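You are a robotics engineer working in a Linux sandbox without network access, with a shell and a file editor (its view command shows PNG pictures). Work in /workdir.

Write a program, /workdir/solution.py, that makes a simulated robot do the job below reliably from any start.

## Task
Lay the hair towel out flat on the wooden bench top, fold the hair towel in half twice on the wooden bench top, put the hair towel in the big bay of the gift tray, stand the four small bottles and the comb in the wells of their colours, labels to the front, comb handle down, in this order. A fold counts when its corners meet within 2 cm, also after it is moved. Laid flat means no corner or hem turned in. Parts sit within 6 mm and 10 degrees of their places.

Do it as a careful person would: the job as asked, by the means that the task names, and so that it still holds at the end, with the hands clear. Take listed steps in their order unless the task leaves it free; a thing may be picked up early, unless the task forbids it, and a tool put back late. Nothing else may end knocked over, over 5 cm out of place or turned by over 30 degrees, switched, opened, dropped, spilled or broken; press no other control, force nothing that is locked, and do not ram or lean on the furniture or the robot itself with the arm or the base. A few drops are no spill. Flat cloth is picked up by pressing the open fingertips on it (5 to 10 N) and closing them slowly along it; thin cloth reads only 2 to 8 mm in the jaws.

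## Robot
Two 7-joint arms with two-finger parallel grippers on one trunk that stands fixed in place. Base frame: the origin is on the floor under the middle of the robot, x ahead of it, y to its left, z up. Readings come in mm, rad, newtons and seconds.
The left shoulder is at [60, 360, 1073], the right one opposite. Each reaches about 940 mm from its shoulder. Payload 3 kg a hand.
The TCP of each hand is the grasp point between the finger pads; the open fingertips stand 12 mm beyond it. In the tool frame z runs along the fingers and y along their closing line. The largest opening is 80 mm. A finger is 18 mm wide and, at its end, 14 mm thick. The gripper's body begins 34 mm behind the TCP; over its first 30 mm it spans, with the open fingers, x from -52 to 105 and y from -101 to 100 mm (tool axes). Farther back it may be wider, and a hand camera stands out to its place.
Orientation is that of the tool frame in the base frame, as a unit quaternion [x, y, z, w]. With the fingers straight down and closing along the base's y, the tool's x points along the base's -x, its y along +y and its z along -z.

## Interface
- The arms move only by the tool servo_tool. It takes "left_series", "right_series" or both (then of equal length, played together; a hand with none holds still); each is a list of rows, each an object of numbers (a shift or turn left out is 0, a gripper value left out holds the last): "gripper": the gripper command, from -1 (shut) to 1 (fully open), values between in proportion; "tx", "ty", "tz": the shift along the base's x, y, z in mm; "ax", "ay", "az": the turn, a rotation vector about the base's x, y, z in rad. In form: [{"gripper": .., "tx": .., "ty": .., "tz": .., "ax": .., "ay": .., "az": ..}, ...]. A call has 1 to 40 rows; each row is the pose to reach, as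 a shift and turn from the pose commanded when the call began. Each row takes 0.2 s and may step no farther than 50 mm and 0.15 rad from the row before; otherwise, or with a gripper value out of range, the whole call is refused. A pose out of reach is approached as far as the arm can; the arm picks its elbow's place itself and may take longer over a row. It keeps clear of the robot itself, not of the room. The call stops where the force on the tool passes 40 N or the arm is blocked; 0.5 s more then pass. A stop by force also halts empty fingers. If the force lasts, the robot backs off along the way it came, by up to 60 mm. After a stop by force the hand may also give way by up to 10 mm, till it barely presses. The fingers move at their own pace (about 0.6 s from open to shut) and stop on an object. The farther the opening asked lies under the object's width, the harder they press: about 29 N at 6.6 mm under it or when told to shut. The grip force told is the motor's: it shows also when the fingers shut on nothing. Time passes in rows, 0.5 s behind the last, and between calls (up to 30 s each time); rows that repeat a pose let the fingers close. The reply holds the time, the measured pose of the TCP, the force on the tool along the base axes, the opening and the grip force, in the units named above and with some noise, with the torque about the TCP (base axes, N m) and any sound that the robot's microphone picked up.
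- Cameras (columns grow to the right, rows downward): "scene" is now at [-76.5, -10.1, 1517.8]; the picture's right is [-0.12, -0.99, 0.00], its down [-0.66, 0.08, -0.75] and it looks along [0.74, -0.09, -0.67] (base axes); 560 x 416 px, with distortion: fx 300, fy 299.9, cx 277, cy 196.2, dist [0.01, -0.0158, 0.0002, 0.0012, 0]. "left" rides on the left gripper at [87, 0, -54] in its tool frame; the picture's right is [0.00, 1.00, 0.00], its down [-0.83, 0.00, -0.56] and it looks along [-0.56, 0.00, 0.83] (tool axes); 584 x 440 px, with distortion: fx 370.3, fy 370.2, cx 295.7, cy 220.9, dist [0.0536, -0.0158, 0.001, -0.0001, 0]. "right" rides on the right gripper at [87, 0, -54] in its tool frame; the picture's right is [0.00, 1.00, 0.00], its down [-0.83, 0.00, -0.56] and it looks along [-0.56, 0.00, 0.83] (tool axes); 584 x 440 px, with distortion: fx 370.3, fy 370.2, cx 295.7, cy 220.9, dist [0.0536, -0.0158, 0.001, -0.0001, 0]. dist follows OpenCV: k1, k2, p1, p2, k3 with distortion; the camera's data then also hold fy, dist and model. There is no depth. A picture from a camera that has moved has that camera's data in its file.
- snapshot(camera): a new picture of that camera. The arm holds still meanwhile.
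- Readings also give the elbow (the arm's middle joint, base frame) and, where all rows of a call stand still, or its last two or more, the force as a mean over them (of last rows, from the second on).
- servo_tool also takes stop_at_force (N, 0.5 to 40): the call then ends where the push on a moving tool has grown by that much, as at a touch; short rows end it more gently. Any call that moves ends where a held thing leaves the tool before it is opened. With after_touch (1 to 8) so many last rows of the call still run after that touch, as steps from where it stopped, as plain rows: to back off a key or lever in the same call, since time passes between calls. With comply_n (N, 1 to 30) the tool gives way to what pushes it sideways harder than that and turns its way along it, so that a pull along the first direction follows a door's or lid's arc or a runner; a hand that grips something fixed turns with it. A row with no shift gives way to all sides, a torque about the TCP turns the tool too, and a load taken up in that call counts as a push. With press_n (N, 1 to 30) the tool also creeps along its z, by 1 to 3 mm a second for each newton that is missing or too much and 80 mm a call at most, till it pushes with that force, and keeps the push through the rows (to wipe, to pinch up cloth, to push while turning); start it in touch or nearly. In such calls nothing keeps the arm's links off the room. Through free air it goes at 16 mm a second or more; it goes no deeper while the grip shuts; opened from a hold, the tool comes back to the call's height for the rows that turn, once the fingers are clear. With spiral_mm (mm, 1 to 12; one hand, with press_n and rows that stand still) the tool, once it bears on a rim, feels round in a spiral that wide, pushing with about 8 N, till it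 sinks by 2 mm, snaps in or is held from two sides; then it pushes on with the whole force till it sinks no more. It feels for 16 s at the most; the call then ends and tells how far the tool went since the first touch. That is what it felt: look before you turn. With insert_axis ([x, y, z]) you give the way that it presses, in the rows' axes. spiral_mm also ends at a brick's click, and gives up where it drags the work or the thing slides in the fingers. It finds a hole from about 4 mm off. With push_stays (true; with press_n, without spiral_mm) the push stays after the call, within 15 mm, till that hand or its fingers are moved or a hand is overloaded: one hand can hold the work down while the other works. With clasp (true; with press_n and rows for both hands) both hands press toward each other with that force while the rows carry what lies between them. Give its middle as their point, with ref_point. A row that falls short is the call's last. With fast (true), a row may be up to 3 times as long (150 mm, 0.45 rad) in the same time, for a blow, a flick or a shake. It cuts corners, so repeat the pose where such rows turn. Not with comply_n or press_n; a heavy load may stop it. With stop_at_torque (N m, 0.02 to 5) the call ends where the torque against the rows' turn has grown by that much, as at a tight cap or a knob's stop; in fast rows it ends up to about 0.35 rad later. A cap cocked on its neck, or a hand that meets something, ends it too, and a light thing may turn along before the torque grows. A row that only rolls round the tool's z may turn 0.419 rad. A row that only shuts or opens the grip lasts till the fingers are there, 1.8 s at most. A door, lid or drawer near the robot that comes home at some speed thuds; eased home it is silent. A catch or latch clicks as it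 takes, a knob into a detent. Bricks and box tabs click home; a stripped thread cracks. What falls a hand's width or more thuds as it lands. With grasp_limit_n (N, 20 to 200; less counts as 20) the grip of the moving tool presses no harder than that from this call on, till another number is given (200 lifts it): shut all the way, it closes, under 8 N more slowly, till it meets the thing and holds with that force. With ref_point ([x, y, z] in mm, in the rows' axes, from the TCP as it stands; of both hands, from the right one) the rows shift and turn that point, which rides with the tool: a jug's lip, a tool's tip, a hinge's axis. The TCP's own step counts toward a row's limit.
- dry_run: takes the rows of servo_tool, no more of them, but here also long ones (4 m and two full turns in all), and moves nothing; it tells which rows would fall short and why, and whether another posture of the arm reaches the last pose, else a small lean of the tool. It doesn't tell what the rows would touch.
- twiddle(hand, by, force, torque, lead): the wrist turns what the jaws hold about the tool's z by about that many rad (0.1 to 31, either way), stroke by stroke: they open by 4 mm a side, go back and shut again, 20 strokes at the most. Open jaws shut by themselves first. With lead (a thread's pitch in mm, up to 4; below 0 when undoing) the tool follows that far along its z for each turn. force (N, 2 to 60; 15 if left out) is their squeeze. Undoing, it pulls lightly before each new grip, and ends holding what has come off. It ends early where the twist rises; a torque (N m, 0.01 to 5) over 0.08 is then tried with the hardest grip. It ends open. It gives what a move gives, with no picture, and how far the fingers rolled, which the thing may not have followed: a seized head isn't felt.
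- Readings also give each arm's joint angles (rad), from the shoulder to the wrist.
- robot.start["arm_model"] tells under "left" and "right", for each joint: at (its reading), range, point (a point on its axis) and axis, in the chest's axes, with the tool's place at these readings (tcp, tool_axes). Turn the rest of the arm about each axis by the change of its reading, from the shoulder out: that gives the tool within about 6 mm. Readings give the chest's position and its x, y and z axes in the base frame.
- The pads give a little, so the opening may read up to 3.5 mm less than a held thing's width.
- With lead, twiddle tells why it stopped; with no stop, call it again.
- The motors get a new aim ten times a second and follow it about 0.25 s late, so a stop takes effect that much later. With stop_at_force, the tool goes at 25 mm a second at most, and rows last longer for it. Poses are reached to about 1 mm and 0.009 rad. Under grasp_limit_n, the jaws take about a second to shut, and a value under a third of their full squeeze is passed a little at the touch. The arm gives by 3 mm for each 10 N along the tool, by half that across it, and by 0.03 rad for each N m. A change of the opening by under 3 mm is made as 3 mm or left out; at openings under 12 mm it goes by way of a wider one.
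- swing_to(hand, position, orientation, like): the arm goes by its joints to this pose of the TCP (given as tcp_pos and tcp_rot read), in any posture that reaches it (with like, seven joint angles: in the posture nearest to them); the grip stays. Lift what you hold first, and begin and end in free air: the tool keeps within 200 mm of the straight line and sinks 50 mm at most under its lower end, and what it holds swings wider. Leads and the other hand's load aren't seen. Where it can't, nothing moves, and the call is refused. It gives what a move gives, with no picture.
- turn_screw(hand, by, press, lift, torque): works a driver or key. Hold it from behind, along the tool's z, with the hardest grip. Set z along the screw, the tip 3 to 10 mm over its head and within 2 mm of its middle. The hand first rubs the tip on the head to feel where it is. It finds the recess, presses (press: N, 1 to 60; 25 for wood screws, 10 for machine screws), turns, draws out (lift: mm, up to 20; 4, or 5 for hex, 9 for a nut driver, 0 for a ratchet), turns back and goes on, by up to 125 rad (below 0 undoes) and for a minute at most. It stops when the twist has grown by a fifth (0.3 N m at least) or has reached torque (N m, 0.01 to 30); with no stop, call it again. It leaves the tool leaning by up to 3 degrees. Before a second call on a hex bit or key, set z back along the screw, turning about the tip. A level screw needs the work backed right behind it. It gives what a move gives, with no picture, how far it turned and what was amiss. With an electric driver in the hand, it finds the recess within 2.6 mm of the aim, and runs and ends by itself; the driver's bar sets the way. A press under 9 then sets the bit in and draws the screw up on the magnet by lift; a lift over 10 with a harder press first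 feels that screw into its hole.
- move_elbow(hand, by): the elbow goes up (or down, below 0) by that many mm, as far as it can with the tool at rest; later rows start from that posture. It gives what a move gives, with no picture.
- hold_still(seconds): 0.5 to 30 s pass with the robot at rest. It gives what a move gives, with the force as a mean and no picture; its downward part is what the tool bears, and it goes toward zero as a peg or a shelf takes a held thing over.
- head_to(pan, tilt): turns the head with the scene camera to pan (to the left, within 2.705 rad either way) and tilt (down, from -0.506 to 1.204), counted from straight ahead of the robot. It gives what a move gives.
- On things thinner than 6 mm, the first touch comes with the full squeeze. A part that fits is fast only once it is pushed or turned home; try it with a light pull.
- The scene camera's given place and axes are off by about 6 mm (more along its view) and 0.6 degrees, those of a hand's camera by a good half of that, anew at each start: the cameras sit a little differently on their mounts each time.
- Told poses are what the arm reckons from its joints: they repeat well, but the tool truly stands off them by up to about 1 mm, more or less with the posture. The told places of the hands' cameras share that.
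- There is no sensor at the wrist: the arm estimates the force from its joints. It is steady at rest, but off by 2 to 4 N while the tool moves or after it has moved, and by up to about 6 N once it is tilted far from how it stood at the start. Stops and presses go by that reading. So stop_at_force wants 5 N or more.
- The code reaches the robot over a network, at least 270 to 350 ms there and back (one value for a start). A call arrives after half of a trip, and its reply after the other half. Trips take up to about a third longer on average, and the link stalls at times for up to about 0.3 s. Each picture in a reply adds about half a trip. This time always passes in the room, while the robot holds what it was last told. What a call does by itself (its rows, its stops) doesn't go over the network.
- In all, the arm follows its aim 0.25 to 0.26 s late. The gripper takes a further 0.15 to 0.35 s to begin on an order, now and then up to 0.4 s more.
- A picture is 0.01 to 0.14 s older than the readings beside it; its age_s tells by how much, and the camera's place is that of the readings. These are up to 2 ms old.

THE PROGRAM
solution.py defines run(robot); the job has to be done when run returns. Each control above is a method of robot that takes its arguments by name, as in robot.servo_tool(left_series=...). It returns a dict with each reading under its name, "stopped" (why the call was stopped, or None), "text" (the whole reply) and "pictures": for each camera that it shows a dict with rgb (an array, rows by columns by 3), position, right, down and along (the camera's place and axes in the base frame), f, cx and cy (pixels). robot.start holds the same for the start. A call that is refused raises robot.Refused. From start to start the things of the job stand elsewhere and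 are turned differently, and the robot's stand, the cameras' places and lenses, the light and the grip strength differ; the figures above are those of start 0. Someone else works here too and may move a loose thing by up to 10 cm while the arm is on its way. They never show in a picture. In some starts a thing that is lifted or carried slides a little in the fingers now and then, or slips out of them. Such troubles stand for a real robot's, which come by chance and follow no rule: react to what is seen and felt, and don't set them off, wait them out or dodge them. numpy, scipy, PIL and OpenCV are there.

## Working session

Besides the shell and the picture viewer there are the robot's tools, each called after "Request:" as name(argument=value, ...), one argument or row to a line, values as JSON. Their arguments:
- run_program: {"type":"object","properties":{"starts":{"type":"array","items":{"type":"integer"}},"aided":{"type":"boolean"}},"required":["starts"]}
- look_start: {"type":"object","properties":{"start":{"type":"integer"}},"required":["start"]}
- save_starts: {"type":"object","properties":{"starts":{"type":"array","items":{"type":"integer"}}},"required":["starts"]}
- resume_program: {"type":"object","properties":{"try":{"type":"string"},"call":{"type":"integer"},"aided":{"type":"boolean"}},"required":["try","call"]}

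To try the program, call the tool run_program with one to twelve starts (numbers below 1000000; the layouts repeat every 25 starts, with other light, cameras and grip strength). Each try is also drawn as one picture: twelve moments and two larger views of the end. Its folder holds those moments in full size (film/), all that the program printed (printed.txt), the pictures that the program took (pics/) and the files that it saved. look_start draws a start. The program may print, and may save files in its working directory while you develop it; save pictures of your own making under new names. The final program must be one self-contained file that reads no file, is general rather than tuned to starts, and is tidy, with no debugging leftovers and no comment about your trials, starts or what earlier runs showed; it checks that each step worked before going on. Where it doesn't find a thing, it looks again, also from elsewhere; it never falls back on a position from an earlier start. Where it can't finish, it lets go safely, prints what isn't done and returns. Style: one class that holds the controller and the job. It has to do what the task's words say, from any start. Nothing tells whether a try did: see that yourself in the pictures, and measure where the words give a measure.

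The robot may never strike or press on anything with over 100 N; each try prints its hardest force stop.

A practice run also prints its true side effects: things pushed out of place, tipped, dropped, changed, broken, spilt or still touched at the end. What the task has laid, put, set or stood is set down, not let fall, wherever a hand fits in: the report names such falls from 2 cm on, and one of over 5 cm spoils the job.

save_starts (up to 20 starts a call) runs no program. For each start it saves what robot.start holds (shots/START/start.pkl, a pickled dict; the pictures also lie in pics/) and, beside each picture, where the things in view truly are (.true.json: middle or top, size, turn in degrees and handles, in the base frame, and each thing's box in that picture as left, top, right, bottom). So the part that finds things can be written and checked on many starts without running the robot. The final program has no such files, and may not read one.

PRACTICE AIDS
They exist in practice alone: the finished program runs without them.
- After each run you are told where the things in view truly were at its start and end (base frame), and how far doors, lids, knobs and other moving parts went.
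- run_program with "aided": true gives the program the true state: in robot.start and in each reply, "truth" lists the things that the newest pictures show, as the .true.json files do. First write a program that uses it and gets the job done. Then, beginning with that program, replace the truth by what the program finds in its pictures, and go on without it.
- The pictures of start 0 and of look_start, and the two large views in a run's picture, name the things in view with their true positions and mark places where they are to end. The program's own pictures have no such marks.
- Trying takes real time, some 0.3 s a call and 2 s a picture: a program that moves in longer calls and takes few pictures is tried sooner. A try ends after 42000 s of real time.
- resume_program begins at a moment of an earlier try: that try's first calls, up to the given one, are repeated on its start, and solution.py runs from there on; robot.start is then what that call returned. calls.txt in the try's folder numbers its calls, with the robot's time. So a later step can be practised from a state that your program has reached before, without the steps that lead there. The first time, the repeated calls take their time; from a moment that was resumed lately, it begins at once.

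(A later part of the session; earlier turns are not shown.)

```bash
cd /workdir && cat src/b_z_plan.py src/c_ctrl.py
```

```text
# ---------------------------------------------------------------- planning the right hand's grips

def hull(item, pose):
    """Points all over an item."""
    return placed(pose, np.vstack([
        at_height(dashes(oval(band.depth, band.width, item.squareness) + (0, band.offset), 8.)[:, 0], height)
        for band in item.bands for height in np.linspace(band.low, band.high, int((band.high - band.low) / 14) + 2)]))


def seats(item, tray):
    """The poses in which an item stands rightly in its well."""
    yaws = (90., -90.) if item is COMB else (180.,) if item.label else (180., 0.)
    return [nudged(tray, vec(WELL_X, item.well.y, BAY[2], 0, 0, yaw)) for yaw in yaws]


def clearance(at, axes, points, gap=None):
    """For each tool pose, the distance of the nearest point from the palm or, given their gap, the fingers too."""
    local = (points - at[:, None]) @ axes
    local[..., 1] = np.abs(local[..., 1])
    parts = [(local, box) for box in PALM]
    if gap is not None:
        parts += [(local - np.reshape(gap, (-1, 1, 1)) * (0, 0.5, 0), box) for box in FINGER]
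    return np.sqrt(np.min([(np.maximum(np.maximum(low - p, p - high), 0) ** 2).sum(-1).min(1) for p, (low, high) in parts], 0))


def lowest(at, axes, boxes, spread=0.):
    """For each tool pose, the height of the lowest corner of boxes that are set `spread` farther out."""
    up = axes[:, 2, None]
    ends = np.minimum(boxes[:, 0] * up, boxes[:, 1] * up)
    return at[:, 2] + (ends[..., 0] + ends[..., 2] - np.abs(up[..., 1]) * (boxes[:, 1, 1] + np.reshape(spread, (-1, 1)))).min(1)


def grips(item, pose):
    """The ways to hold an item that rests in a pose, in its own frame, with what speaks against each."""
    lying = bool(pose.axes[2, 2] < 0.7)
    found = []
    for rank, hold in enumerate(item.holds + (45,) * lying):
        bands = [band for band in item.bands if band.low < hold < band.high]
        thickest = max(bands, key=lambda band: band.depth)
        sides = [band.offset + side * band.width / 2 for band in bands for side in (-1, 1)]
        for side in range(0, 360, 15 if item.squareness == 2 else 90):
            edgewise = item.squareness > 2 and side % 180 != 0
            for pitch in np.r_[-52.5:53:7.5, (-90., -60., 60., 90.) * lying]:
                found.append((vec(0, (max(sides) + min(sides)) / 2 if edgewise else thickest.offset, hold),
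                              turn((0, 0, 1), side - 90) @ turn((0, 1, 0), pitch) @ FINGERS_DOWN,
                              np.ptp(sides) if edgewise else thickest.depth,
                              3 * rank ** 2 + edgewise * (30 if item is COMB else 5) + abs(pitch) / 6))
    at, axes, width, cost = map(np.array, zip(*found))
    if lying:
        buried = hull(item, pose)[:, 2].min() + 2 - lowest(placed(pose, at), pose.axes @ axes, FINGER, width / 2 + 7)
        at = at + np.maximum(buried, 0)[:, None] * pose.axes[2]
        cost = np.where(np.abs(axes[:, :, 1] @ pose.axes[2]) < 0.15, cost + np.maximum(buried, 0), np.inf)
    usable = (clearance(at, axes, hull(item, standing((0, 0, 0), 0))) > 3) & np.isfinite(cost)
    return Grips(at[usable], axes[usable], width[usable], cost[usable])


def strain(ways, pose, floor):
    """How awkward each grip on an item in a pose is for the arm; infinite where it is not to be done."""
    at, axes = placed(pose, ways.at), pose.axes @ ways.axes
    yaw, tilt = yaw_and_tilt('right', axes)
    lean = np.linalg.norm(tilt, axis=1)
    outward = (pose.at - SHOULDER['right'])[:2]
    twist = np.abs(yaw - heading(outward) - 45) + lean / 3
    reach = np.maximum(stretch('right', at, axes), stretch('right', at + (0, 0, 35), axes))
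    cramped = np.maximum(tilt @ unit(outward) - 25, 0) * (norm(outward) < 620)
    cost = np.maximum(twist - 120, 0) / 4 + np.maximum(reach - 0.96, 0) * 400 + cramped / 2 + np.maximum(lean / 12, lean - 50)
    fine = (lean < 62) & (twist < 152) & (yaw > -115) & (reach < 0.992) & (lowest(at, axes, PALM) > floor)
    return np.where(fine, cost, np.inf)


def crowding(ways, pose, points):
    """How much points are in the way of each grip on an item in a pose."""
    points = points[np.linalg.norm(points - pose.at, axis=1) < 300]
    if not len(points):
        return np.zeros(len(ways.at))
    room = clearance(placed(pose, ways.at), pose.axes @ ways.axes, points, ways.width + 14)
    return np.where(room > 2, np.maximum(12 - room, 0) ** 2 / 4, np.inf)


def stopovers(item, pose, tray, points):
    """Poses on the free bench left of the tray in which an item may be put down to be gripped anew."""
    spot = max((placed(tray, vec(x, 215, 0)) for x in (-40, -110, 30)),
               key=lambda at: min(90., np.linalg.norm(points - at, axis=1).min()))
    upright = [] if item is COMB else [standing(spot, yaw) for yaw in range(60, 241, 30)]
    if pose.axes[2, 2] > 0.7:
        return upright
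    spin = heading(pose.axes[2])
    spin = 90 * round(spin / 90) if item.squareness > 2 else spin
    level = turn((0, 1, 0), 90) @ turn((0, 0, 1), 180 - spin)
    height = -hull(item, Pose(np.zeros(3), level))[:, 2].min()
    return upright + [Pose(spot + vec(*(-45 * direction(angle)), height), turn((0, 0, 1), angle) @ level) for angle in (150, 180)]


def plan_transfers(loose, settled, tray):
    """The moves to choose from for the item that had best go next, best first.

    loose and settled give the poses of the items that are yet to go to their wells and that are there.
    Where no grip serves both places, the item makes a stop on the way.
    """
    if not loose:
        return []
    now = {item: hull(item, pose) for item, pose in {**loose, **settled}.items()}
    then = {item: hull(item, seats(item, tray)[0]) for item in loose}
    fixed = np.vstack([placed(tray, tray_edges()[::2, 0])] + [now[item] for item in settled])

    def pricing(item, ways, poses, floor, others):
        """A function that tells the cost of each grip in each pose, given which other items are near."""
        alone = np.array([strain(ways, pose, floor) + crowding(ways, pose, fixed) for pose in poses])
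        beside = {other: np.array([crowding(ways, pose, points) for pose in poses])
                  for other, points in others.items() if other is not item}
        return lambda near: alone + sum(cost for other, cost in beside.items() if other in near)

    def choices(item):
        ways, anew = grips(item, loose[item]), grips(item, seats(item, tray)[0])
        stops = stopovers(item, loose[item], tray, np.vstack(list(now.values())))
        picking = pricing(item, ways, [loose[item]], now[item][:, 2].min() + 8, {other: now[other] for other in loose})
        placing, replacing = (pricing(item, each, seats(item, tray), BENCH + 48, then) for each in (ways, anew))
        stopping = [(strain(ways, stop, BENCH + 10) + STOP_COST, strain(anew, stop, BENCH + 10) if stop.axes[2, 2] > 0.7 else 99.)
                    for stop in stops]

        @lru_cache(None)
        def costs(done):
            onward = anew.cost + replacing(done).min(0)
            return (ways.cost + picking(set(loose) - done)
                    + np.vstack([placing(done)] + [down + (up + onward).min() for down, up in stopping]))
        return ways, seats(item, tray) + stops, costs

    options = {item: choices(item) for item in loose}

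    def total(order):
        return (sum(min(options[item][2](frozenset(order[:k])).min(initial=np.inf), 2000. - k) for k, item in enumerate(order))
                + 1000 * (COMB in order[:-1]))

    order = min(permutations(loose), key=total)
    item = next((item for item in order if np.isfinite(options[item][2](frozenset())).any()), order[0])
    ways, goals, costs = options[item]
    table = costs(frozenset())
    ranked = zip(*np.unravel_index(np.argsort(table, axis=None)[:80], table.shape))
    return [Transfer(table[k, i], item, Pose(ways.at[i], ways.axes[i]), ways.width[i], goals[k])
            for k, i in ranked if np.isfinite(table[k, i])]


class Setback(Exception):
    """A step did not go as planned; the caller looks again and starts it anew."""


class GiftPacker:
    """Drives the two arms and does the job."""

    def __init__(self, robot):
        self.robot = robot
        self.state = dict(robot.start)
        self.mount = {hand: np.zeros(6) for hand in HANDS}
        self.cast = {}
        self.cloth = {}         # hand -> direction of the cloth that it holds, counted from its yaw
        self.tray = None
        self.settled = {}       # item -> its pose in its well
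        self.failed = {item: [] for item in ITEMS}      # the grips with which an item did not get there

    # ------------------------------------------------------------ controller

    def call(self, control, **arguments):
        try:
            reply = getattr(self.robot, control)(**arguments)
        except self.robot.Refused as refusal:
            raise Setback(f'{control} was refused: {refusal}')
        self.state.update(reply)
        return reply

    def tcp(self, hand):
        return np.array(self.state[f'{hand}_tcp_pos'], float)

    def axes(self, hand):
        return Rotation.from_quat(self.state[f'{hand}_tcp_rot']).as_matrix()

    def yaw(self, hand):
        return yaw_and_tilt(hand, self.axes(hand))[0]

    def tilt(self, hand):
        return yaw_and_tilt(hand, self.axes(hand))[1]

    def gap(self, hand):
        return self.state[f'{hand}_width']

    def move(self, ways, step=45., swing=8., rest=0, **options):
        """Takes each hand of `ways` through its aims, together, by `step` mm and `swing` degrees a row.

        An aim without yaw or gap keeps it; one without tilt leans only as far as the reach needs.
        Returns why the motion was cut short, or None.
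        """
        ways = {hand: [way] if isinstance(way, Aim) else way for hand, way in ways.items()}
        last = {hand: np.r_[self.tcp(hand), self.yaw(hand), self.tilt(hand)] for hand in ways}
        rows = []
        for aims in zip(*ways.values()):
            goals, count = {}, 1
            for hand, aim in zip(ways, aims):
                yaw = last[hand][3] if aim.yaw is None else aim.yaw
                tilt = least_tilt(hand, aim.at, yaw) if aim.tilt is None else aim.tilt
                if tilt is None:
                    raise Setback(f'the {hand} hand cannot reach {np.round(aim.at)}')
                goals[hand] = np.r_[aim.at, yaw, tilt]
                change = goals[hand] - last[hand]
                turning = np.hypot(change[3], norm(change[4:])) * (1 + norm(tilt) / 200)
                count = max(count, int(np.ceil(max(norm(change[:3]) / step, turning / swing))))
            for k in range(1, count + 1):
                rows.append({hand: (last[hand] + (goals[hand] - last[hand]) * k / count, aim.gap)
                             for hand, aim in zip(ways, aims)})
            last = goals
        return self.play(rows + rows[-1:] * rest, **options)

    def play(self, rows, **options):
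        """Sends rows of absolute poses, in as many calls as they need."""
        base = {hand: (self.tcp(hand), self.axes(hand)) for hand in rows[0]}
        while rows:
            series = {hand: [] for hand in base}
            for row in rows[:40]:
                poses = {hand: (pose[:3], tool_axes(pose[3], pose[4:])) for hand, (pose, _) in row.items()}
                turns = {hand: Rotation.from_matrix(poses[hand][1] @ base[hand][1].T).as_rotvec() for hand in row}
                if max(map(norm, turns.values())) > 2.8:
                    break
                for hand, (_, gap) in row.items():
                    values = np.r_[poses[hand][0] - base[hand][0], turns[hand]]
                    entry = dict(zip(('tx', 'ty', 'tz', 'ax', 'ay', 'az'), values.tolist()))
                    series[hand].append(entry if gap is None else {**entry, 'gripper': gap / 40. - 1})
                reached, rows = poses, rows[1:]
            base = reached
            stopped = self.call('servo_tool', **{f'{hand}_series': s for hand, s in series.items()}, **options)['stopped']
            if stopped:
                return stopped
        short = [hand for hand in base if norm(self.tcp(hand) - base[hand][0]) > 15]
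        return f'the {short[0]} hand fell short of {np.round(base[short[0]][0])}' if short else None

    def go(self, ways, **options):
        """Like move, where nothing should get in the way."""
        stopped = self.move(ways, **options)
        if stopped:
            raise Setback(stopped)

    def shifted(self, hand, shift, gap=None):
        return Aim(self.tcp(hand) + shift, None, None if shift[2] > 20 else self.tilt(hand), gap)

    def picture(self, camera):
        picture = self.call('snapshot', camera=camera)['pictures'][camera]
        picture = {key: np.asarray(value) for key, value in picture.items()}
        picture['cast'] = self.cast.get(camera, (0., 0.))
        return remounted(picture, self.mount[camera]) if camera in HANDS else picture

    @staticmethod
    def viewpoint(target, distance, yaw, dip=0.):
        """The aim from which the hand camera looks at a target; a dip of 34 looks straight down."""
        tilt = -dip * direction(yaw)
        axes = tool_axes(yaw, tilt)
        return Aim(target - axes @ (CAMERA_ALONG * distance + CAMERA_AT), yaw, tilt, 80.)

    @staticmethod
    def parking(hand):
        return Aim(vec(400., SIDE[hand] * 520., 1120.), 0., UPRIGHT, 80.)

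    def park(self, *hands):
        hands = [hand for hand in hands if norm(self.tcp(hand) - self.parking(hand).at) > 10]
        if hands:
            self.go({hand: [Aim(vec(*self.tcp(hand)[:2], max(self.tcp(hand)[2], 1000.)), gap=80.), self.parking(hand)]
                     for hand in hands})

    def calibrate(self, hand):
        """Finds how the hand camera sits and tints, with its fingers and the bare wood in view."""
        for x, y, z in ((600., 130., 960.), (650., 180., 930.), (560., 100., 930.)):
            y = self.lane + (y if hand == 'right' else 560. - y)
            self.go({hand: Aim(vec(x, y, z), 0., UPRIGHT, 80.)}, rest=1)
            picture = self.picture(hand)
            error = mount_error(picture, self.tcp(hand), self.axes(hand), self.gap(hand))
            if error is not None:
                self.mount[hand] = error
                self.cast[hand] = colour_cast(picture, self.lane + 35, self.lane + 560)
                return
        print(f'The {hand} camera could not be checked against its fingers; using it as told.')

    def look_at(self, target, distance, yaw, dip):
        """A picture of a target by the right hand, which leans, turns and stays back as far as its reach needs."""
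        outward = (target - SHOULDER['right'])[:2]
        aims = (self.viewpoint(target - vec(*(back * unit(outward)), 0), distance, yaw + part * (heading(outward) - yaw), less)
                for back in range(0, 500, 40) for part in (0., 0.25, 0.5, 0.75, 1.) for less in np.arange(dip, -21., -5.))
        aim = next((aim for aim in aims if in_reach('right', aim.at, tool_axes(aim.yaw, aim.tilt))), None)
        if aim is None:
            raise Setback(f'the hand camera cannot be brought to see {np.round(target)}')
        self.go({'right': aim}, rest=2)
        return self.picture('right')

    # ------------------------------------------------------------ the tray

    def glance_at_tray(self):
        """Finds the tray roughly, with the head camera."""
        self.park(*HANDS)
        for pan in (-0.25, 0.1, -0.6):
            self.call('head_to', pan=pan, tilt=0.75)
            picture = self.picture('scene')
            tray, score = search_tray({**picture, 'cast': colour_cast(picture, -700., 500.)})
            if score > 0.45:
                self.tray = tray
                return
        raise Setback('the tray is not to be seen')

    def measure_tray(self):
        """Finds the tray exactly, and with it how the right hand's camera sits."""
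        for _ in range(3):
            pictures = [self.look_at(placed(self.tray, vec(25, 0, 20)), 430., 0., 10.)]
            rough, score = search_tray(pictures[0])
            if score > 0.45:
                pictures += [self.look_at(placed(rough, vec(x, 0, 22)), *view)
                             for x, view in ((55, (330., 90., 0.)), (95, (300., -50., 0.)), (120, (230., 0., 10.)))]
                tray, error, support = fit_tray(rough, pictures, vec(1, 1.2, 2, 0.4, 0.4, 0.3), (14., 7., 3.))
                if support > TRAY_SUPPORT:
                    self.tray, self.mount['right'] = tray, self.mount['right'] + error
                    return
            self.glance_at_tray()
        raise Setback('the tray cannot be made out')

    @property
    def lane(self):
        """y where the free part of the bench begins, left of the tray."""
        return max(placed(self.tray, TRAY / 2 * (end, 1, 0))[1] for end in (-1, 1))
```

```bash
cd /workdir && cat src/g_items.py src/h_job.py
```

```text
    # ------------------------------------------------------------ finding the bottles and the comb

    def in_well(self, pose):
        offset = (pose.at - self.tray.at) @ self.tray.axes
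        return pose.axes[2, 2] > 0.7 and abs(offset[0] - WELL_X) < 12 and abs(offset[1]) < 100 and offset[2] < 18

    def as_shown(self, item, pose):
        return sunk(item) if self.in_well(pose) or (item is COMB and pose.axes[2, 2] > 0.7) else item

    def overlook(self, y):
        """Two pictures of the part of the bench that lies y to the left of the tray, and its bounds."""
        middle = vec(650., self.tray.at[1] + y, BENCH + 30)
        pictures = [self.look_at(middle, 480., 0., 15.), self.look_at(middle, 430., 70., 0.)]
        return pictures, (FRONT - 10, middle[1] - 230), (900, middle[1] + 165)

    def find_items(self, items, known):
        """The poses of the items that can be found; known ones are kept where they are borne out."""
        pictures, low, high = self.overlook(-270.)
        poses = {}
        for item in items:
            if item in known:
                pose, merit = best_fit(self.as_shown(item, known[item]), [known[item]], pictures, (1, 1, 0, 0, 0, 0))
                if merit > FOUND and norm(pose.at - known[item].at) < 4:
                    poses[item] = known[item]
                    continue
                print('  not kept', item.name, _f(pose.at - known[item].at), _f(merit))
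            pose, merit = search_item(item, pictures, low, high)
            print('  search', item.name, _f(pose.at), _f(pose.axes[:, 2]), _f(heading(pose.axes[:, 0])), _f(merit))
            pose = pose if merit > FOUND else self.hunt(item)
            if pose is not None:
                poses[item] = pose
        return poses

    def hunt(self, item):
        """Looks all over the bench and the tray for an item that is not where it was thought to be."""
        for y in (-270., 60., 390., -560.):
            pictures, low, high = self.overlook(y)
            fits = [search_item(item, pictures, low, high, (10, 28, 46))]
            fits.append(best_fit(sunk(item), seats(item, self.tray), pictures, (2, 2, 0, 2, 2, 0)))
            for pose, merit in sorted(fits, key=lambda fit: -fit[1]):
                print('  hunt', item.name, _f(pose.at), _f(pose.axes[:, 2]), _f(merit))
                if merit > FOUND / 2 and (pose := self.inspect(item, pose)):
                    return pose
        return None

    def inspect(self, item, pose):
        """An item's pose from two close views, a round bottle's x out of its print; None if it is not there."""
        in_well, shown = self.in_well(pose), self.as_shown(item, pose)
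        target = placed(pose, vec(0, 0, 50))
        target[2] = max(target[2], BENCH + 60)
        yaws = sorted((-10., 75.) if shown is item else (-30., 45.), key=lambda yaw: abs(yaw - self.yaw('right')))
        pictures = [self.look_at(target, 260., yaw, -5.) for yaw in yaws]
        upright, flat = pose.axes[2, 2] > 0.7, item.squareness > 2
        spins = range(0, 360, 30 if upright else 90) if flat else [0]
        doubt = vec(4, 4, 4 * (item is not COMB), 0, 0, 10 * flat) if upright else vec(4, 4, 4, 3, 3, 4 * flat)
        pose, merit = best_fit(shown, [nudged(pose, vec(0, 0, 0, 0, 0, spin)) for spin in spins], pictures, doubt)
        floor = min(BENCH + vec(*([BAY[2]] if in_well else [0, BOARD])), key=lambda z: abs(z - pose.at[2]))
        if upright and abs(floor - pose.at[2]) < 4.5:
            lean = 3. * (shown is not item)
            pose, merit = best_fit(shown, [Pose(vec(*pose.at[:2], floor), pose.axes)], pictures, (4, 4, 0, lean, lean, 5 * flat))
        sure = 0.
        if not flat:
            angle, sure = print_angle(item, pose, pictures)
            if not in_well or (sure > 5 and abs(angle) > 20):
                pose = nudged(pose, vec(0, 0, 0, 0, 0, angle))
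        print('  inspect', item.name, _f(pose.at), _f(pose.axes[:, 2] * 57.3), _f(heading(pose.axes[:, 0])), _f(merit), _f(sure), _f(0 if flat else angle), self.tr(item))
        return pose if merit > FOUND else None

    # ------------------------------------------------------------ moving them

    @staticmethod
    def holding(pose, grip, rise=0., gap=None):
        """The right hand's aim for a grip on an item in a pose."""
        return Aim(placed(pose, grip.at) + (0, 0, rise), *yaw_and_tilt('right', pose.axes @ grip.axes), gap)

    def held_pose(self, grip):
        axes = self.axes('right') @ grip.axes.T
        return Pose(self.tcp('right') - axes @ grip.at, axes)

    def grip_on(self, pose):
        return Pose((self.tcp('right') - pose.at) @ pose.axes, pose.axes.T @ self.axes('right'))

    @staticmethod
    def way_down(aim, height):
        """Aims that lead from a height down to an aim: straight down where the reach allows, else from the front."""
        axes = tool_axes(aim.yaw, aim.tilt)
        inward = vec(*unit((SHOULDER['right'] - aim.at)[:2]), 0)
        way = [aim]
        for z in np.linspace(aim.at[2], max(height, aim.at[2]), 5)[1:]:
            above = [vec(*aim.at[:2], z) + back * inward for back in range(0, 150, 5)]
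            way.insert(0, aim._replace(at=next((at for at in above if stretch('right', at, axes) < 0.985), above[-1])))
        return way

    def rise(self, height):
        """Lifts the right hand to a height, as straight up as its reach allows."""
        here = Aim(self.tcp('right'), self.yaw('right'), self.tilt('right'))
        if height > here.at[2] + 5:
            self.go({'right': self.way_down(here, height)[-2::-1]}, step=30.)

    def pick_up(self, transfer, pose):
        """Grips an item as planned; returns the grip that the hand truly has on it."""
        item, grip, gap = transfer.item, transfer.grip, transfer.width + 14
        aim = self.holding(pose, grip)
        tips = lowest(aim.at[None], tool_axes(aim.yaw, aim.tilt)[None], FINGER, gap / 2)[0]
        self.go({'right': self.way_down(self.holding(pose, grip, hull(item, pose)[:, 2].max() + 10 - tips, gap), CLEAR + 50)}, rest=1)
        seen, merit = best_fit(self.as_shown(item, pose), [pose], [self.picture('right')], 1.5 * (np.abs(np.r_[pose.axes[2], 1, 1, 1]) < 0.7))
        print('  hover', item.name, _f(seen.at - pose.at), _f(merit), self.tr(item))
        if merit < FOUND / (1 + 2 * len(self.failed[item])) or (merit > FOUND and norm(seen.at - pose.at) > 4.5):
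            raise Setback(f'the {item.name} is not where it was')
        stopped = self.move({'right': aim}, step=20., rest=2, stop_at_force=10.)
        if norm(self.tcp('right') - aim.at) > 7:
            raise Setback(stopped or f'the hand does not get to the {item.name}')
        reached = self.grip_on(pose)
        self.call('servo_tool', right_series=[{'gripper': -1.}] * 2, grasp_limit_n=40. if item is COMB else 25.)
        print('  shut', _f(self.gap('right')), _f(transfer.width), _f(self.state['right_grip_force']), _f(reached.at - grip.at))
        if not -4.5 < self.gap('right') - transfer.width < 3:
            self.release(transfer.width)
            raise Setback(f'the fingers missed the {item.name}')
        # The pads bring the item to the middle between them, and square to them.
        closing = grip.axes[:, 1]
        twist = Rotation.from_matrix(reached.axes @ grip.axes.T).as_rotvec() @ closing
        return Pose(reached.at + closing * (closing @ (grip.at - reached.at)), turn(closing, np.degrees(twist)) @ grip.axes)

    def release(self, width):
        self.call('servo_tool', right_series=[{'gripper': (max(width, self.gap('right')) + 13) / 40. - 1}] * 3)

    def check_grip(self, item, grip, picture):
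        """The grip as a picture of the held item shows it, for it may have slid or swung between the pads."""
        pose, axes = self.held_pose(grip), self.axes('right')
        shown = item._replace(shown=(-1, 45)) if item is COMB else item
        seen, merit = best_fit(shown, [pose], [picture], (1, 1, 0, 0.3, 0.3, 0))
        swings = [turn(axes[:, 1], angle) for angle in range(-15, 16, 5)]
        slid, rival = best_fit(shown, [Pose(self.tcp('right') + swing @ (pose.at - self.tcp('right') - (0, 0, drop)), swing @ pose.axes)
                                       for swing in swings for drop in (0, 5, 10)], [picture], (0.5, 0.5, 1.5, 0.7, 0.7, 0))
        print('  held', item.name, _f(seen.at - pose.at), _f((seen.axes[:, 2] - pose.axes[:, 2]) * 57.3), _f(merit), 'slid', _f(slid.at - pose.at),
              _f((slid.axes[:, 2] - pose.axes[:, 2]) * 57.3), _f(rival), _f(pose.at), _f(self.gap('right')), self.tr(item))
        if rival > 1.3 * merit and rival > FOUND:
            return self.grip_on(slid)
        return self.grip_on(seen) if merit > FOUND else grip

    def set_down(self, item, grip, goal):
        """Lowers the held item into a pose, from over the rim of a well, and lets it go there."""
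        for attempt in range(4):
            self.move({'right': self.holding(goal, grip, 36.)}, step=5., rest=2, stop_at_force=8.)
            picture = self.picture('right')
            believed = self.holding(goal, grip).at
            grip = self.check_grip(item, grip, picture)
            if self.in_well(goal):
                tray, _, support = fit_tray(self.tray, [picture], reaches=(8., 4.))
                seat = min(seats(item, tray), key=lambda seat: norm(seat.axes - goal.axes))
                print('  tray', _f(seat.at - goal.at), _f(support), _f(seat.at))
                if support < TRAY_SUPPORT / 2:
                    raise Setback('the wells are not where they were')
                goal = seat
            # One picture is about as good as what was known before, so a small difference is split.
            aim = self.holding(goal, grip)
            if attempt == 0 and norm(aim.at - believed) < 4:
                aim = aim._replace(at=(aim.at + believed) / 2)
            self.go({'right': aim._replace(at=aim.at + (0, 0, 30))}, rest=1)
            stopped = self.move({'right': aim._replace(at=aim.at - (0, 0, 1))}, step=2.5, stop_at_force=6.)
            print('  down', (stopped or '')[:20], _f(self.held_pose(grip).at - goal.at), _f(self.state['right_ft_force']))
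            if self.gap('right') < 2:
                raise Setback(f'the {item.name} slipped from the fingers')
            if self.held_pose(grip).at[2] < goal.at[2] + 8:
                return self.release(0.)
        raise Setback(f'the {item.name} does not go in')

    def carry(self, item, grip, goal, height):
        """Takes the held item to a pose, passing over the other things at a height."""
        self.rise(height)
        self.go({'right': self.way_down(self.holding(goal, grip, 55.), height)}, step=35.)
        self.set_down(item, grip, goal)

    def transfer(self, transfer, pose, others):
        """Takes an item from where it is to the goal; if that fails, it is put back."""
        grip = self.pick_up(transfer, pose)
        height = max([BENCH + 60] + [hull(*other)[:, 2].max() for other in others]) + 20 + max(grip.at[2], 60.)
        try:
            self.carry(transfer.item, grip, transfer.goal, height)
        except Setback:
            if self.gap('right') > transfer.width - 4.5:
                self.carry(transfer.item, grip, pose, height)
            raise

    def seated(self, item, pose):
        return any(norm(placed(pose, vec(0, 0, 50)) - placed(seat, vec(0, 0, 50))) < 5.5
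                   and np.degrees(Rotation.from_matrix(seat.axes.T @ pose.axes).magnitude()) < 8
                   for seat in seats(item, self.tray))

    def next_transfer(self, loose, settled):
        """The best move, for an item that has just been looked at closely; grips that failed count against it."""
        inspected = set()
        while choice := plan_transfers(loose, settled, self.tray):
            item = choice[0].item
            if item in inspected:
                return min(choice, key=lambda transfer: transfer.cost + 8 * sum(
                    norm(transfer.grip.axes - grip.axes) < 0.5 for grip in self.failed[item]) ** 2)
            inspected.add(item)
            loose[item] = self.inspect(item, loose[item]) or self.hunt(item)
            if loose[item] is None:
                del loose[item]
            elif self.seated(item, loose[item]):
                settled[item] = loose.pop(item)
        return None

    def stand_items(self):
        """Stands every item in its well."""
        loose, idle = {}, 0
        for _ in range(24):
            if len(self.settled) == len(ITEMS) or idle == 3:
                return
            transfer = None
            try:
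                loose = self.find_items([item for item in ITEMS if item not in self.settled], loose)
                transfer = self.next_transfer(loose, self.settled)
                if transfer is None:
                    idle += 1
                    continue
                item = transfer.item
                print('PLAN', item.name, _f(transfer.cost), _f(transfer.width), _f(transfer.grip.at), _f(self.holding(loose[item], transfer.grip)), _f(self.holding(transfer.goal, transfer.grip)))
                self.transfer(transfer, loose[item], [other for other in {**loose, **self.settled}.items() if other[0] is not item])
                self.rise(CLEAR + 50)
                loose[item] = self.inspect(item, transfer.goal) or transfer.goal
                if loose[item] is not transfer.goal and self.seated(item, loose[item]):
                    self.settled[item] = loose.pop(item)
            except Setback as setback:
                print(f'Standing the things in their wells: {setback}.')
                if transfer:
                    self.failed[transfer.item].append(transfer.grip)
                self.withdraw()
                self.measure_tray()

    # ------------------------------------------------------------ the whole job

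    def withdraw(self):
        """Lifts the right hand off the things, after lowering whatever it still holds until that rests."""
        if self.state['right_grip_force'] > 5 and self.gap('right') > 2:
            self.move({'right': self.shifted('right', vec(0, 0, BENCH + 15 - self.tcp('right')[2]))}, step=5., stop_at_force=6.)
            self.release(0.)
        here = Aim(self.tcp('right'), self.yaw('right'), self.tilt('right'))
        self.move({'right': self.way_down(here, CLEAR + 50)[-2::-1]}, step=30.)

    def prepare(self):
        """Finds the tray, and how the hands' cameras sit."""
        self.glance_at_tray()
        self.calibrate('right')
        self.measure_tray()
        self.park('right')
        self.calibrate('left')

    def run(self):
        """Does the job, and tells what is left undone."""
        packed = False
        try:
            self.prepare()
            self.pack_towel()
            packed = True
            self.stand_items()
        except Setback as setback:
            print(f'Giving up: {setback}.')
        try:
            self.put_down() if self.cloth else self.withdraw()
            self.park(*HANDS)
        except Setback as setback:
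            print(f'Clearing the hands: {setback}.')
        undone = ['the towel is not folded and in the bay'] * (not packed)
        undone += [f'the {item.name} is not in its well' for item in ITEMS if item not in self.settled]
        print(f"Not done: {', '.join(undone)}." if undone else 'Done.')
```

```bash
cd /workdir && cat src/d_towel.py src/e_fold.py src/f_bay.py
```

```text
    # ------------------------------------------------------------ seeing and holding the towel

    def survey(self, hand):
        """A picture of the free part of the bench and the towel's outline in it."""
        for x, y, distance in ((690., 290., 500.), (680., 150., 560.), (680., 400., 560.)):
            yaw = 0. if hand == 'left' else 35.
            self.go({hand: [self.shifted(hand, vec(0, 0, max(0., 950. - self.tcp(hand)[2]))),
                            self.viewpoint(vec(x, self.lane + y, BENCH), distance, yaw, 5.)]}, rest=1)
            picture = self.picture(hand)
            ring = towel_outline(picture, (FRONT - 90, self.lane - 260), (970, self.lane + 720))
            if ring is not None:
                return picture, ring
        raise Setback('the towel is not to be seen')

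    def close_up(self, hand, corner):
        """The corner as the hand that hovers over it sees it."""
        picture = self.picture(hand)
        ring = towel_outline(picture, corner.tip - 110, corner.tip + 110)
        if ring is not None:
            for seen in towel_corners(picture, ring):
                if norm(seen.tip - corner.tip) < 18 and seen.into @ corner.into > 0.85 and seen.flaw < 12:
                    return seen
            seen = point_towards(ring, -corner.into, corner.tip)
            if norm(seen.tip - corner.tip) < 44 and seen.into @ corner.into > 0.5:
                return seen
        raise Setback('the corner is not where it was')

    @staticmethod
    def corner_pinch(hand, corner):
        """Fingers on either side of a corner's middle line, both tips level; None if out of reach."""
        at = vec(*(corner.tip + INSET * corner.into), BENCH + 24)
        yaw = wrap(heading(corner.into), MID_YAW[hand])
        if abs(yaw - MID_YAW[hand]) > 125:
            yaw = wrap(yaw, MID_YAW[hand], 180.)
        tilt = least_tilt(hand, at, yaw, corner.into, 14)
        return None if tilt is None or at[0] < FRONT + 12 else Pinch(Aim(at, yaw, tilt, 52.), corner.into, UPRIGHT)

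    @staticmethod
    def hem_pinch(hand, corner):
        """Next to a near corner, one finger stands on the cloth and the other pushes the hem up to it."""
        angle = wrap(heading(corner.into) + SIDE[hand] * 45)
        across, yaw = direction(angle), angle - SIDE[hand] * 90
        at = vec(*(corner.tip + 14 * across + HEM_INSET * direction(yaw)), BENCH + 20)
        usable = abs(angle) < 45 and at[0] > FRONT + 24 and in_reach(hand, at, tool_axes(yaw, 3 * across))
        return Pinch(Aim(at, yaw, 3 * across, 44.), across, across) if usable else None

    def take(self, corners, plan):
        """Looks closely at each hand's corner and pinches the cloth as `plan` has it; returns the corners."""
        pinches = {hand: plan(hand, corner) for hand, corner in corners.items()}
        if None in pinches.values():
            raise Setback('the corner is out of reach')
        self.go({hand: Aim(vec(*pinch.aim.at[:2], BENCH + 110), pinch.aim.yaw, None, 80.)
                 for hand, pinch in pinches.items()}, rest=1)
        corners = {hand: self.close_up(hand, corner) for hand, corner in corners.items()}
        for hand, corner in corners.items():
            pinch = plan(hand, corner) or pinches[hand]
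            pinches[hand] = pinch._replace(aim=pinch.aim._replace(yaw=wrap(pinch.aim.yaw, self.yaw(hand), 180.)))
        self.pinch(pinches)
        return corners

    def pinch(self, pinches):
        """Presses the open fingertips on the cloth, shuts them slowly along it and lifts it a little."""
        self.go({hand: [aim._replace(at=aim.at + (0, 0, 40)), aim] for hand, (aim, _, _) in pinches.items()})
        series = {}
        for hand, (aim, cloth, drift) in pinches.items():
            gaps = [aim.gap] * 5 + list(np.linspace(aim.gap, 14., int((aim.gap - 14) / 7) + 1)[1:]) + [0.] * 4
            series[f'{hand}_series'] = [{'gripper': gap / 40. - 1, 'tx': drift[0] * (aim.gap - gap) / 2,
                                         'ty': drift[1] * (aim.gap - gap) / 2} for gap in gaps]
            self.cloth[hand] = wrap(heading(cloth) - aim.yaw)
        if self.call('servo_tool', **series, press_n=7., grasp_limit_n=60.)['stopped']:
            self.call('servo_tool', **{key: [{'gripper': -1.}] * 4 for key in series}, press_n=7.)
        self.go({hand: self.shifted(hand, vec(*(12 * pinch.cloth), 45)) for hand, pinch in pinches.items()}, step=25.)
        self.check_hold(*pinches)

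    def check_hold(self, *hands):
        for hand in hands:
            if not 1.2 < self.gap(hand) < 30:
                raise Setback(f'the {hand} hand has no hold on the cloth')

    def trailing(self, hand, angle):
        """The yaw at which the held cloth leaves the fingers in a given direction."""
        yaw = wrap(angle - self.cloth[hand], MID_YAW[hand])
        return float(np.clip(yaw, MID_YAW[hand] - 135, MID_YAW[hand] + 135))

    def let_go(self, *hands):
        """Opens the fingers and lifts them off, away from the cloth, so that its edge unrolls outward."""
        away = {hand: -direction(self.yaw(hand) + self.cloth.pop(hand)) for hand in hands}
        self.go({hand: [self.shifted(hand, vec(0, 0, 0), 44.)] * 5
                 + [Aim(self.tcp(hand) + vec(*(reach * away[hand]), rise)) for reach, rise in ((15, 5), (28, 25), (28, 90))]
                 for hand in hands})

    def put_down(self):
        """Lays whatever cloth is still held on the free part of the bench, and clears the view."""
        self.cloth = {hand: angle for hand, angle in self.cloth.items() if self.gap(hand) > 1.2}
        if self.cloth:
            half = min(norm(self.tcp('left') - self.tcp('right')) / 2, 150.)
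            if len(self.cloth) == 1:
                self.park(*set(HANDS) - set(self.cloth))
                half = 20.
            self.move({hand: [Aim(vec(x, self.lane + 270 + SIDE[hand] * half, z), -SIDE[hand] * 60.)
                              for x, z in ((570., 1150.), (760., 830.))] for hand in self.cloth}, step=30.)
            self.let_go(*self.cloth)
        self.park('right')

    # ------------------------------------------------------------ laying the towel out

    def fetch(self, ring):
        """Lifts the towel off the tray, by a point well inside its outline and clear of the tray's walls."""
        grid = np.mgrid[FRONT + 20:860:8, ring[:, 1].min():ring[:, 1].max():8].reshape(2, -1).T
        walls = placed(self.tray, tray_edges()[:, 0])[:, :2]
        at = max(grid, key=lambda at: min(cv2.pointPolygonTest(ring[::5].astype(np.float32), tuple(at), True),
                                          np.linalg.norm(walls - at, axis=1).min() - 25))
        self.park('left')
        self.go({'right': Aim(vec(*at, CLEAR + 50), 0., None, 52.)})
        self.go({'right': Aim(vec(*at, BENCH + 90))})
        self.move({'right': Aim(vec(*at, BENCH + 20))}, step=5., stop_at_force=5.)
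        self.pinch({'right': Pinch(Aim(self.tcp('right'), 0., self.tilt('right'), 52.), UPRIGHT, UPRIGHT)})
        self.go({'right': Aim(vec(640., at[1], 1250.))}, step=30.)

    def drag_out(self, hand):
        """Hangs the towel from one hand and draws it out along the bench, its lowest point last."""
        def place(x, along, z):
            return vec(x, self.lane + 310 + SIDE[hand] * along, z)

        yaw = self.trailing(hand, -SIDE[hand] * 90.)
        here = self.tcp(hand)
        self.go({hand: [Aim(vec(*(here + place(640, -100, 0))[:2] / 2, 1120.)), Aim(place(610, -240, 1300), yaw)]},
                step=35., rest=3)
        self.go({hand: [Aim(place(*p)) for p in ((615, -210, 1268), (630, -100, 1215), (655, 50, 1090),
                                                 (680, 190, 940), (690, 270, 850))]}, step=30.)
        self.check_hold(hand)

    def drape(self, middle, span, end, slant=None):
        """Spreads the towel between the hands, hangs it before the bench and draws it up over the edge.

        With a slant, the cloth leaves the hands that far turned and `span` is only the most it may give.
        """
        def pair(x, half, z):
            return {hand: Aim(vec(x, middle + SIDE[hand] * half, z),
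                              self.trailing(hand, -SIDE[hand] * slant) if slant else -SIDE[hand] * 90.) for hand in HANDS}

        half = span / 2
        if slant:
            half = min(span, norm((self.tcp('left') - self.tcp('right'))[:2]) + 20) / 2 - 25
            self.go(pair(600., half, 1110.), step=35.)
            self.move(pair(600., span / 2 + 15, 1110.), step=10., stop_at_force=5.)
            half = (self.tcp('left')[1] - self.tcp('right')[1]) / 2 - 6
        else:
            self.go(pair(600., half - 5, 1110.), step=35.)
        self.check_hold(*HANDS)
        self.go(pair(470., half, 1090.), step=30., rest=3)
        way = [pair(x, half, z) for x, z in ((470., 960.), (560., 920.), (end - 90, 850.), (end, 822. if slant else 806.))]
        self.go({hand: [aims[hand] for aims in way] for hand in HANDS}, step=30.)
        self.check_hold(*HANDS)

    def flat_corners(self, picture, ring):
        """The near and the far corners, by hand, if the towel lies flat and squarely where it can be folded."""
        corners = [corner for corner in towel_corners(picture, ring) if corner.flaw < 8][:4]
        if len(corners) < 4 or area(ring) < 0.95 * LONG * SHORT:
            return None
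        corners.sort(key=lambda corner: corner.tip[0])
        near, far = (dict(zip(HANDS, sorted(corners[k:k + 2], key=lambda corner: -corner.tip[1]))) for k in (0, 2))
        misfit = [norm(far[hand].tip - near[hand].tip) - SHORT for hand in HANDS]
        misfit += [norm(ends['left'].tip - ends['right'].tip) - LONG for ends in (near, far)]
        misfit += [0.7 * (norm(far['left'].tip - near['right'].tip) - norm(far['right'].tip - near['left'].tip))]
        placed = (all(self.hem_pinch(hand, near[hand]) and far[hand].tip[0] < 880 for hand in HANDS)
                  and abs(far['right'].tip[1] - self.towel_right()) < 35)
        return (near, far) if placed and max(map(abs, misfit)) < 15 else None

    def near_hem(self, ring, corners):
        """The two ends of a long hem that lies bare and flat on the robot's side, or None."""
        for ends in combinations([corner for corner in corners if corner.flaw < 5], 2):
            right, left = sorted(ends, key=lambda corner: corner.tip[1])
            if bare_hem(ring, right, left) and self.hem_pinch('left', left) and self.hem_pinch('right', right):
                return {'left': left, 'right': right}
        return None

    def top_hem(self, picture, corners, held=None):
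        """The two ends of a long hem that lies on top of the rest and that the hands can pinch, or None."""
        hems = []
        for first, other in permutations(corners + ([held] if held else []), 2):
            hem = other.tip - first.tip
            right, left = (first, other) if hem[1] > 0 else (other, first)
            if (first.flaw < 8 and 0.45 < first.into @ unit(hem) < 0.9 and other.into @ hem < 0
                    and -45 < norm(hem) - LONG < 30 and abs(hem[1]) > 260
                    and self.corner_pinch('left', left) and (right is held or self.corner_pinch('right', right))
                    and hem_clarity(picture, first.tip, other.tip) > 0.05):
                hems.append((right is not held, first.flaw + min(other.flaw, 20), len(hems), left, right))
        return dict(zip(HANDS, min(hems)[3:])) if hems else None

    def towel_right(self):
        """y of the flat towel's right edge: clear of the tray, and in reach of the left hand."""
        return max(self.lane + 35., -60.)

    def lay_roughly(self, ends):
        self.take(ends, self.corner_pinch)
        self.drape(self.towel_right() + LONG / 2, LONG - 1.4 * INSET, FRONT + SHORT - 15, 135.)
        self.let_go(*HANDS)

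    def lay_neatly(self, ends):
        self.take(ends, self.hem_pinch)
        self.drape(self.towel_right() + LONG / 2, LONG - 2 * HEM_INSET, FRONT + SHORT - 3)
        self.cloth = {hand: -SIDE[hand] * 90. for hand in HANDS}
        self.let_go(*HANDS)

    def open_by_diagonal(self, corner):
        """From one corner, finds the opposite one and lays the towel doubled between the two."""
        self.take({'left': corner}, self.corner_pinch)
        self.drag_out('left')
        picture, ring = self.survey('right')
        held = self.tcp('left')[:2]
        ring_right = ring[ring[:, 1] < held[1]]
        free = ring_right[np.argmax(np.linalg.norm(ring_right - held, axis=1))] if len(ring_right) else held
        if norm(free - held) < 410:
            self.let_go('left')
            return
        self.take({'right': point_towards(ring, unit(free - held))}, self.corner_pinch)
        self.drape(self.lane + 290., np.hypot(LONG, SHORT) - 2 * INSET, 790., 90.)
        self.let_go('left')
        picture, ring = self.survey('left')
        into = direction(self.yaw('right') + self.cloth['right'])
        held = Corner(self.tcp('right')[:2] - INSET * into, into, 0., np.inf)
        corners = [corner for corner in towel_corners(picture, ring) if norm(corner.tip - held.tip) > 150]
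        ends = self.top_hem(picture, corners, held)
        if ends and ends['right'] is held:
            self.lay_roughly({'left': ends['left']})
        else:
            self.let_go('right')

    def lay_flat(self):
        """Works on the towel until it lies flat; returns its near and its far corners."""
        failed = []
        for _ in range(30):
            ends = None
            try:
                self.put_down()
                picture, ring = self.survey('left')
                if flat := self.flat_corners(picture, ring):
                    return flat
                corners = towel_corners(picture, ring) + [point_towards(ring, direction(a)) for a in (135., 90., 180., -90.)]
                corners = [corner for corner in corners if sum(norm(corner.tip - tip) < 25 for tip in failed) < 2
                           and (corner.tip + INSET * corner.into)[1] > self.lane + 42]
                if ring[:, 1].mean() < self.lane + 40:
                    self.fetch(ring)
                elif ends := self.near_hem(ring, corners):
                    self.lay_neatly(ends)
                elif ends := self.top_hem(picture, corners):
                    self.lay_roughly(ends)
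                else:
                    corners = [corner for corner in corners if self.corner_pinch('left', corner)]
                    if not corners:
                        failed.clear()
                        raise Setback('no corner of the towel is in reach')
                    ends = {'left': min(corners, key=lambda corner: min(corner.flaw, 30) + corner.tip[0] / 40)}
                    self.open_by_diagonal(ends['left'])
                    failed.clear()
            except Setback as setback:
                print(f'Laying the towel out: {setback}.')
                failed += [corner.tip for corner in (ends or {}).values()]
        raise Setback('the towel could not be laid flat')

    # ------------------------------------------------------------ folding

    def turn_over(self, ends, onward, height, release):
        """Carries the held edge over in an arch until the rear fingertip pins it at each hand's aim.

        That finger stays put while the other opens, so the edge unrolls from a known place.
        """
        ways, opening = {}, {}
        for hand, end in ends.items():
            tilt = least_tilt(hand, end.at + vec(*(20 * onward), 10), end.yaw)
            if tilt is None:
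                raise Setback('the fold is out of reach')
            tilt = tilt + max(0., 5. - tilt @ onward) * onward
            axes = tool_axes(end.yaw, tilt)
            spread = axes[:, 1] * np.sign(axes[:2, 1] @ onward)
            start, goal = self.tcp(hand), end.at - 12 * axes[:, 2] + 2 * spread + (0, 0, 8 * spread[2] + 5 * abs(axes[2, 0]))
            ways[hand] = [Aim(start + (goal - start) * (1 - np.cos(np.pi * part)) / 2 + (0, 0, height * np.sin(np.pi * part)),
                              self.yaw(hand) + (end.yaw - self.yaw(hand)) * part,
                              self.tilt(hand) + (tilt - self.tilt(hand)) * min(1., 1.3 * part))
                          for part in np.linspace(0, 1, 9)[1:]]
            opening[hand] = [Aim(goal + spread * out + (0, 0, rise), end.yaw, tilt, gap) for gap, out, rise in release]
            opening[hand].append(Aim(goal + spread * 20 + (0, 0, 70)))
        self.go(ways, step=30., rest=1)
        self.check_hold(*ends)
        self.cloth.clear()
        self.go(opening)

    def fold_once(self, near, far):
        """Lays the near hem on the far one; returns the outer far corner at each end of the strip."""
        self.go({hand: Aim(vec(*(corner.tip + 30 * corner.into), BENCH + 130), -SIDE[hand] * 90., None, 80.)
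                 for hand, corner in far.items()}, rest=1)
        far = {hand: self.close_up(hand, corner) for hand, corner in far.items()}
        if max(corner.flaw for corner in far.values()) > 8:
            raise Setback('a far corner does not lie flat')
        self.take(near, self.hem_pinch)
        along = unit(far['left'].tip - far['right'].tip)
        across = right_of(along)
        middle = (far['left'].tip + far['right'].tip) / 2
        self.turn_over({hand: Aim(vec(*(middle - 42 * across + (SIDE[hand] * (LONG / 2 - HEM_INSET) - STAGGER) * along),
                                      BENCH + 8), heading(across) - SIDE[hand] * 90) for hand in HANDS}, across, 70., HEM_RELEASE)

        self.go({hand: Aim(vec(*(far[hand].tip - 70 * across - SIDE[hand] * 20 * along), BENCH + 150), -SIDE[hand] * 90., None, 80.)
                 for hand in HANDS}, rest=1)
        tips = {}
        for hand in HANDS:
            outward = SIDE[hand] * along
            ring = towel_outline(self.picture(hand), far[hand].tip - (220, 120), far[hand].tip + (80, 120), BENCH + 8)
            if ring is None:
                raise Setback('the folded towel is not where it was')
            end = box_round(ring[ring @ outward > (ring @ outward).max() - 70], along)
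            tips[hand] = end.middle + end.length / 2 * outward + end.width / 2 * across
        return tips

    def fold_twice(self, tips):
        """Lays the left end of the strip on its right end; returns where the packet should now be."""
        along = unit(tips['left'] - tips['right'])
        across = right_of(along)
        grip = Aim(vec(*(tips['left'] - 17 * along - 63 * across), BENCH + 25), heading(across), -5 * along, 46.)
        self.go({'left': grip._replace(at=grip.at + (0, 0, 80)), 'right': self.parking('right')})
        self.pinch({'left': Pinch(grip, -along, -along)})
        end = tips['right'] + (42 + STAGGER) * along - 63 * across
        self.turn_over({'left': Aim(vec(*end, BENCH + 16), heading(across))}, -along, 115., END_RELEASE)
        return Box(tips['right'] + LONG / 4 * along - SHORT / 4 * across, along, LONG / 2, SHORT / 2)

    # ------------------------------------------------------------ laying the towel in the tray

    def find_packet(self, guess, floor=BENCH):
        """The twice folded towel, seen from its open end: the rectangle round it, and how far apart its corners lie."""
        self.park('left')
        picture = self.look_at(vec(*(guess.middle - 30 * guess.along), floor + 18), 340., heading(guess.along), 5.)
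        ring = towel_outline(picture, guess.middle - 240, guess.middle + 240, floor + 14)
        if ring is None:
            raise Setback('the folded towel is not where it was')
        angle = wrap(cv2.minAreaRect(ring.astype(np.float32))[2], heading(guess.along), 90.)
        packet = box_round(ring, direction(angle))
        if abs(packet.length - 212) > 22 or abs(packet.width - 158) > 22:
            raise Setback('the towel is not folded evenly')
        return packet, max(fold_error(picture, ring, packet, floor + 20), packet.length - LONG / 2 + 2)

    def slide(self, hand, packet, middle, angle, height):
        """Rests the open fingertips on the folded towel and slides it to a place and a heading."""
        swing = angle - heading(packet.along)
        places = packet.middle + np.arange(0, 60, 3)[:, None] * unit(SHOULDER[hand][:2] - packet.middle)
        start = next((at for at in at_height(places, height) if in_reach(hand, at, FINGERS_DOWN)), None)
        if start is None:
            raise Setback('the folded towel is out of reach')
        end = vec(*middle, height) + turn((0, 0, 1), swing) @ (start - vec(*packet.middle, height))
        self.park(*set(HANDS) - {hand})
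        self.go({hand: [Aim(start + (0, 0, 70), -swing / 2, None, 70.), Aim(start + (0, 0, 14), tilt=UPRIGHT)]})
        self.go({hand: [Aim(start, tilt=UPRIGHT)] * 2 + [Aim((start + end) / 2, swing / 2, UPRIGHT), Aim(end, tilt=UPRIGHT)]},
                step=12., swing=5., rest=1)
        self.go({hand: [self.shifted(hand, vec(0, 0, 15)), self.shifted(hand, vec(0, 0, 90))]})
        return packet._replace(middle=middle, along=direction(angle))

    def bring_to_edge(self, packet):
        """Turns the folded towel's open end to the robot and draws it out over the bench's edge."""
        for attempt in range(4):
            middle = vec(FRONT - OVERHANG + packet.length / 2, np.clip(packet.middle[1], self.lane + 170, self.lane + 300))
            packet, _ = self.find_packet(self.slide('left', packet, middle, 0., BENCH + 27.5 - attempt))
            if abs(packet.middle[0] - packet.length / 2 - FRONT + OVERHANG) < 9 and abs(heading(packet.along)) < 7:
                return packet
        raise Setback('the folded towel does not follow the fingers')

    def lay_in_bay(self, packet):
        """Grips all four layers of the overhanging end, and lays the towel in the bay, its spine first."""
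        y = packet.middle[1] - 22
        tilt = vec(48., 0.)
        grip = Aim(vec(FRONT - 5, y, BENCH + 12) - 12 * tool_axes(90., tilt)[:, 2], 90., tilt, 80.)
        self.go({'right': [Aim(vec(FRONT - 55, y, 920.), 90., UPRIGHT, 80.)]
                 + [grip._replace(at=grip.at + shift) for shift in ((-50, 0, 40), (-45, 0, 0), (0, 0, 0))]}, step=30., rest=1)
        self.call('servo_tool', right_series=[{'gripper': -1.}] * 2, grasp_limit_n=60.)
        self.cloth['right'] = -90.
        self.check_hold('right')

        # The towel trails from the hand all the way: pushed, its layers would buckle and shift.
        yaw = heading(self.tray.axes[:, 0])
        end = BAY[0] + FRONT - packet.middle[0] - 2
        way = [Aim(placed(self.tray, vec(end + x, -15, z)), 90 + yaw, 20 * direction(yaw))
               for x, z in ((212, 245), (165, 190), (95, 140), (37, 90), (0, 42), (-10, 48), (-24, 120))]
        self.go({'right': [grip._replace(at=grip.at + (5, 0, 50), gap=None), Aim(vec(570., y, 950.), 90., vec(20., 0.)),
                           Aim(vec(650., y, 1030.), 90., UPRIGHT), way[0]._replace(tilt=None)]}, step=35., rest=2)
        self.check_hold('right')
        self.go({'right': way[1:5]}, step=25., rest=1)
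        self.cloth.clear()
        self.go({'right': [way[4]._replace(gap=24.)] * 4 + [way[5]._replace(gap=36.)] * 3 + [way[6]._replace(tilt=UPRIGHT)]}, step=20.)
        return packet._replace(middle=placed(self.tray, BAY)[:2], along=direction(yaw))

    def settle_in_bay(self, packet):
        """Brings the folded towel to the middle of the bay; tells how far apart its corners lie."""
        middle, angle = placed(self.tray, BAY)[:2], heading(self.tray.axes[:, 0])
        for attempt in range(3):
            packet, error = self.find_packet(packet, BENCH + BAY[2])
            if attempt == 2 or (norm(packet.middle - middle) < 6 and abs(heading(packet.along) - angle) < 5):
                return error
            packet = self.slide('right', packet, middle, angle, BENCH + BAY[2] + 27.5 - attempt)

    def pack_towel(self):
        """Lays the towel out, folds it twice and puts it in the bay, from the start again where a fold is off."""
        for limit in (15., 15., 16., 17., 18., 18., 20., np.inf, np.inf):
            try:
                packet, error = self.find_packet(self.fold_twice(self.fold_once(*self.lay_flat())))
                if error > limit:
                    raise Setback('the corners do not meet')
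                packet = self.bring_to_edge(packet)
                self.measure_tray()
                packet = self.lay_in_bay(packet)
                self.measure_tray()
                error = self.settle_in_bay(packet)
                if error > max(limit, 18.5):
                    raise Setback('the corners have moved apart')
                if error > 20:
                    print('Not done: the corners of the towel may be more than 2 cm apart.')
                return
            except Setback as setback:
                print(f'Folding the towel: {setback}.')
        raise Setback('the towel is not folded and in the bay')
```

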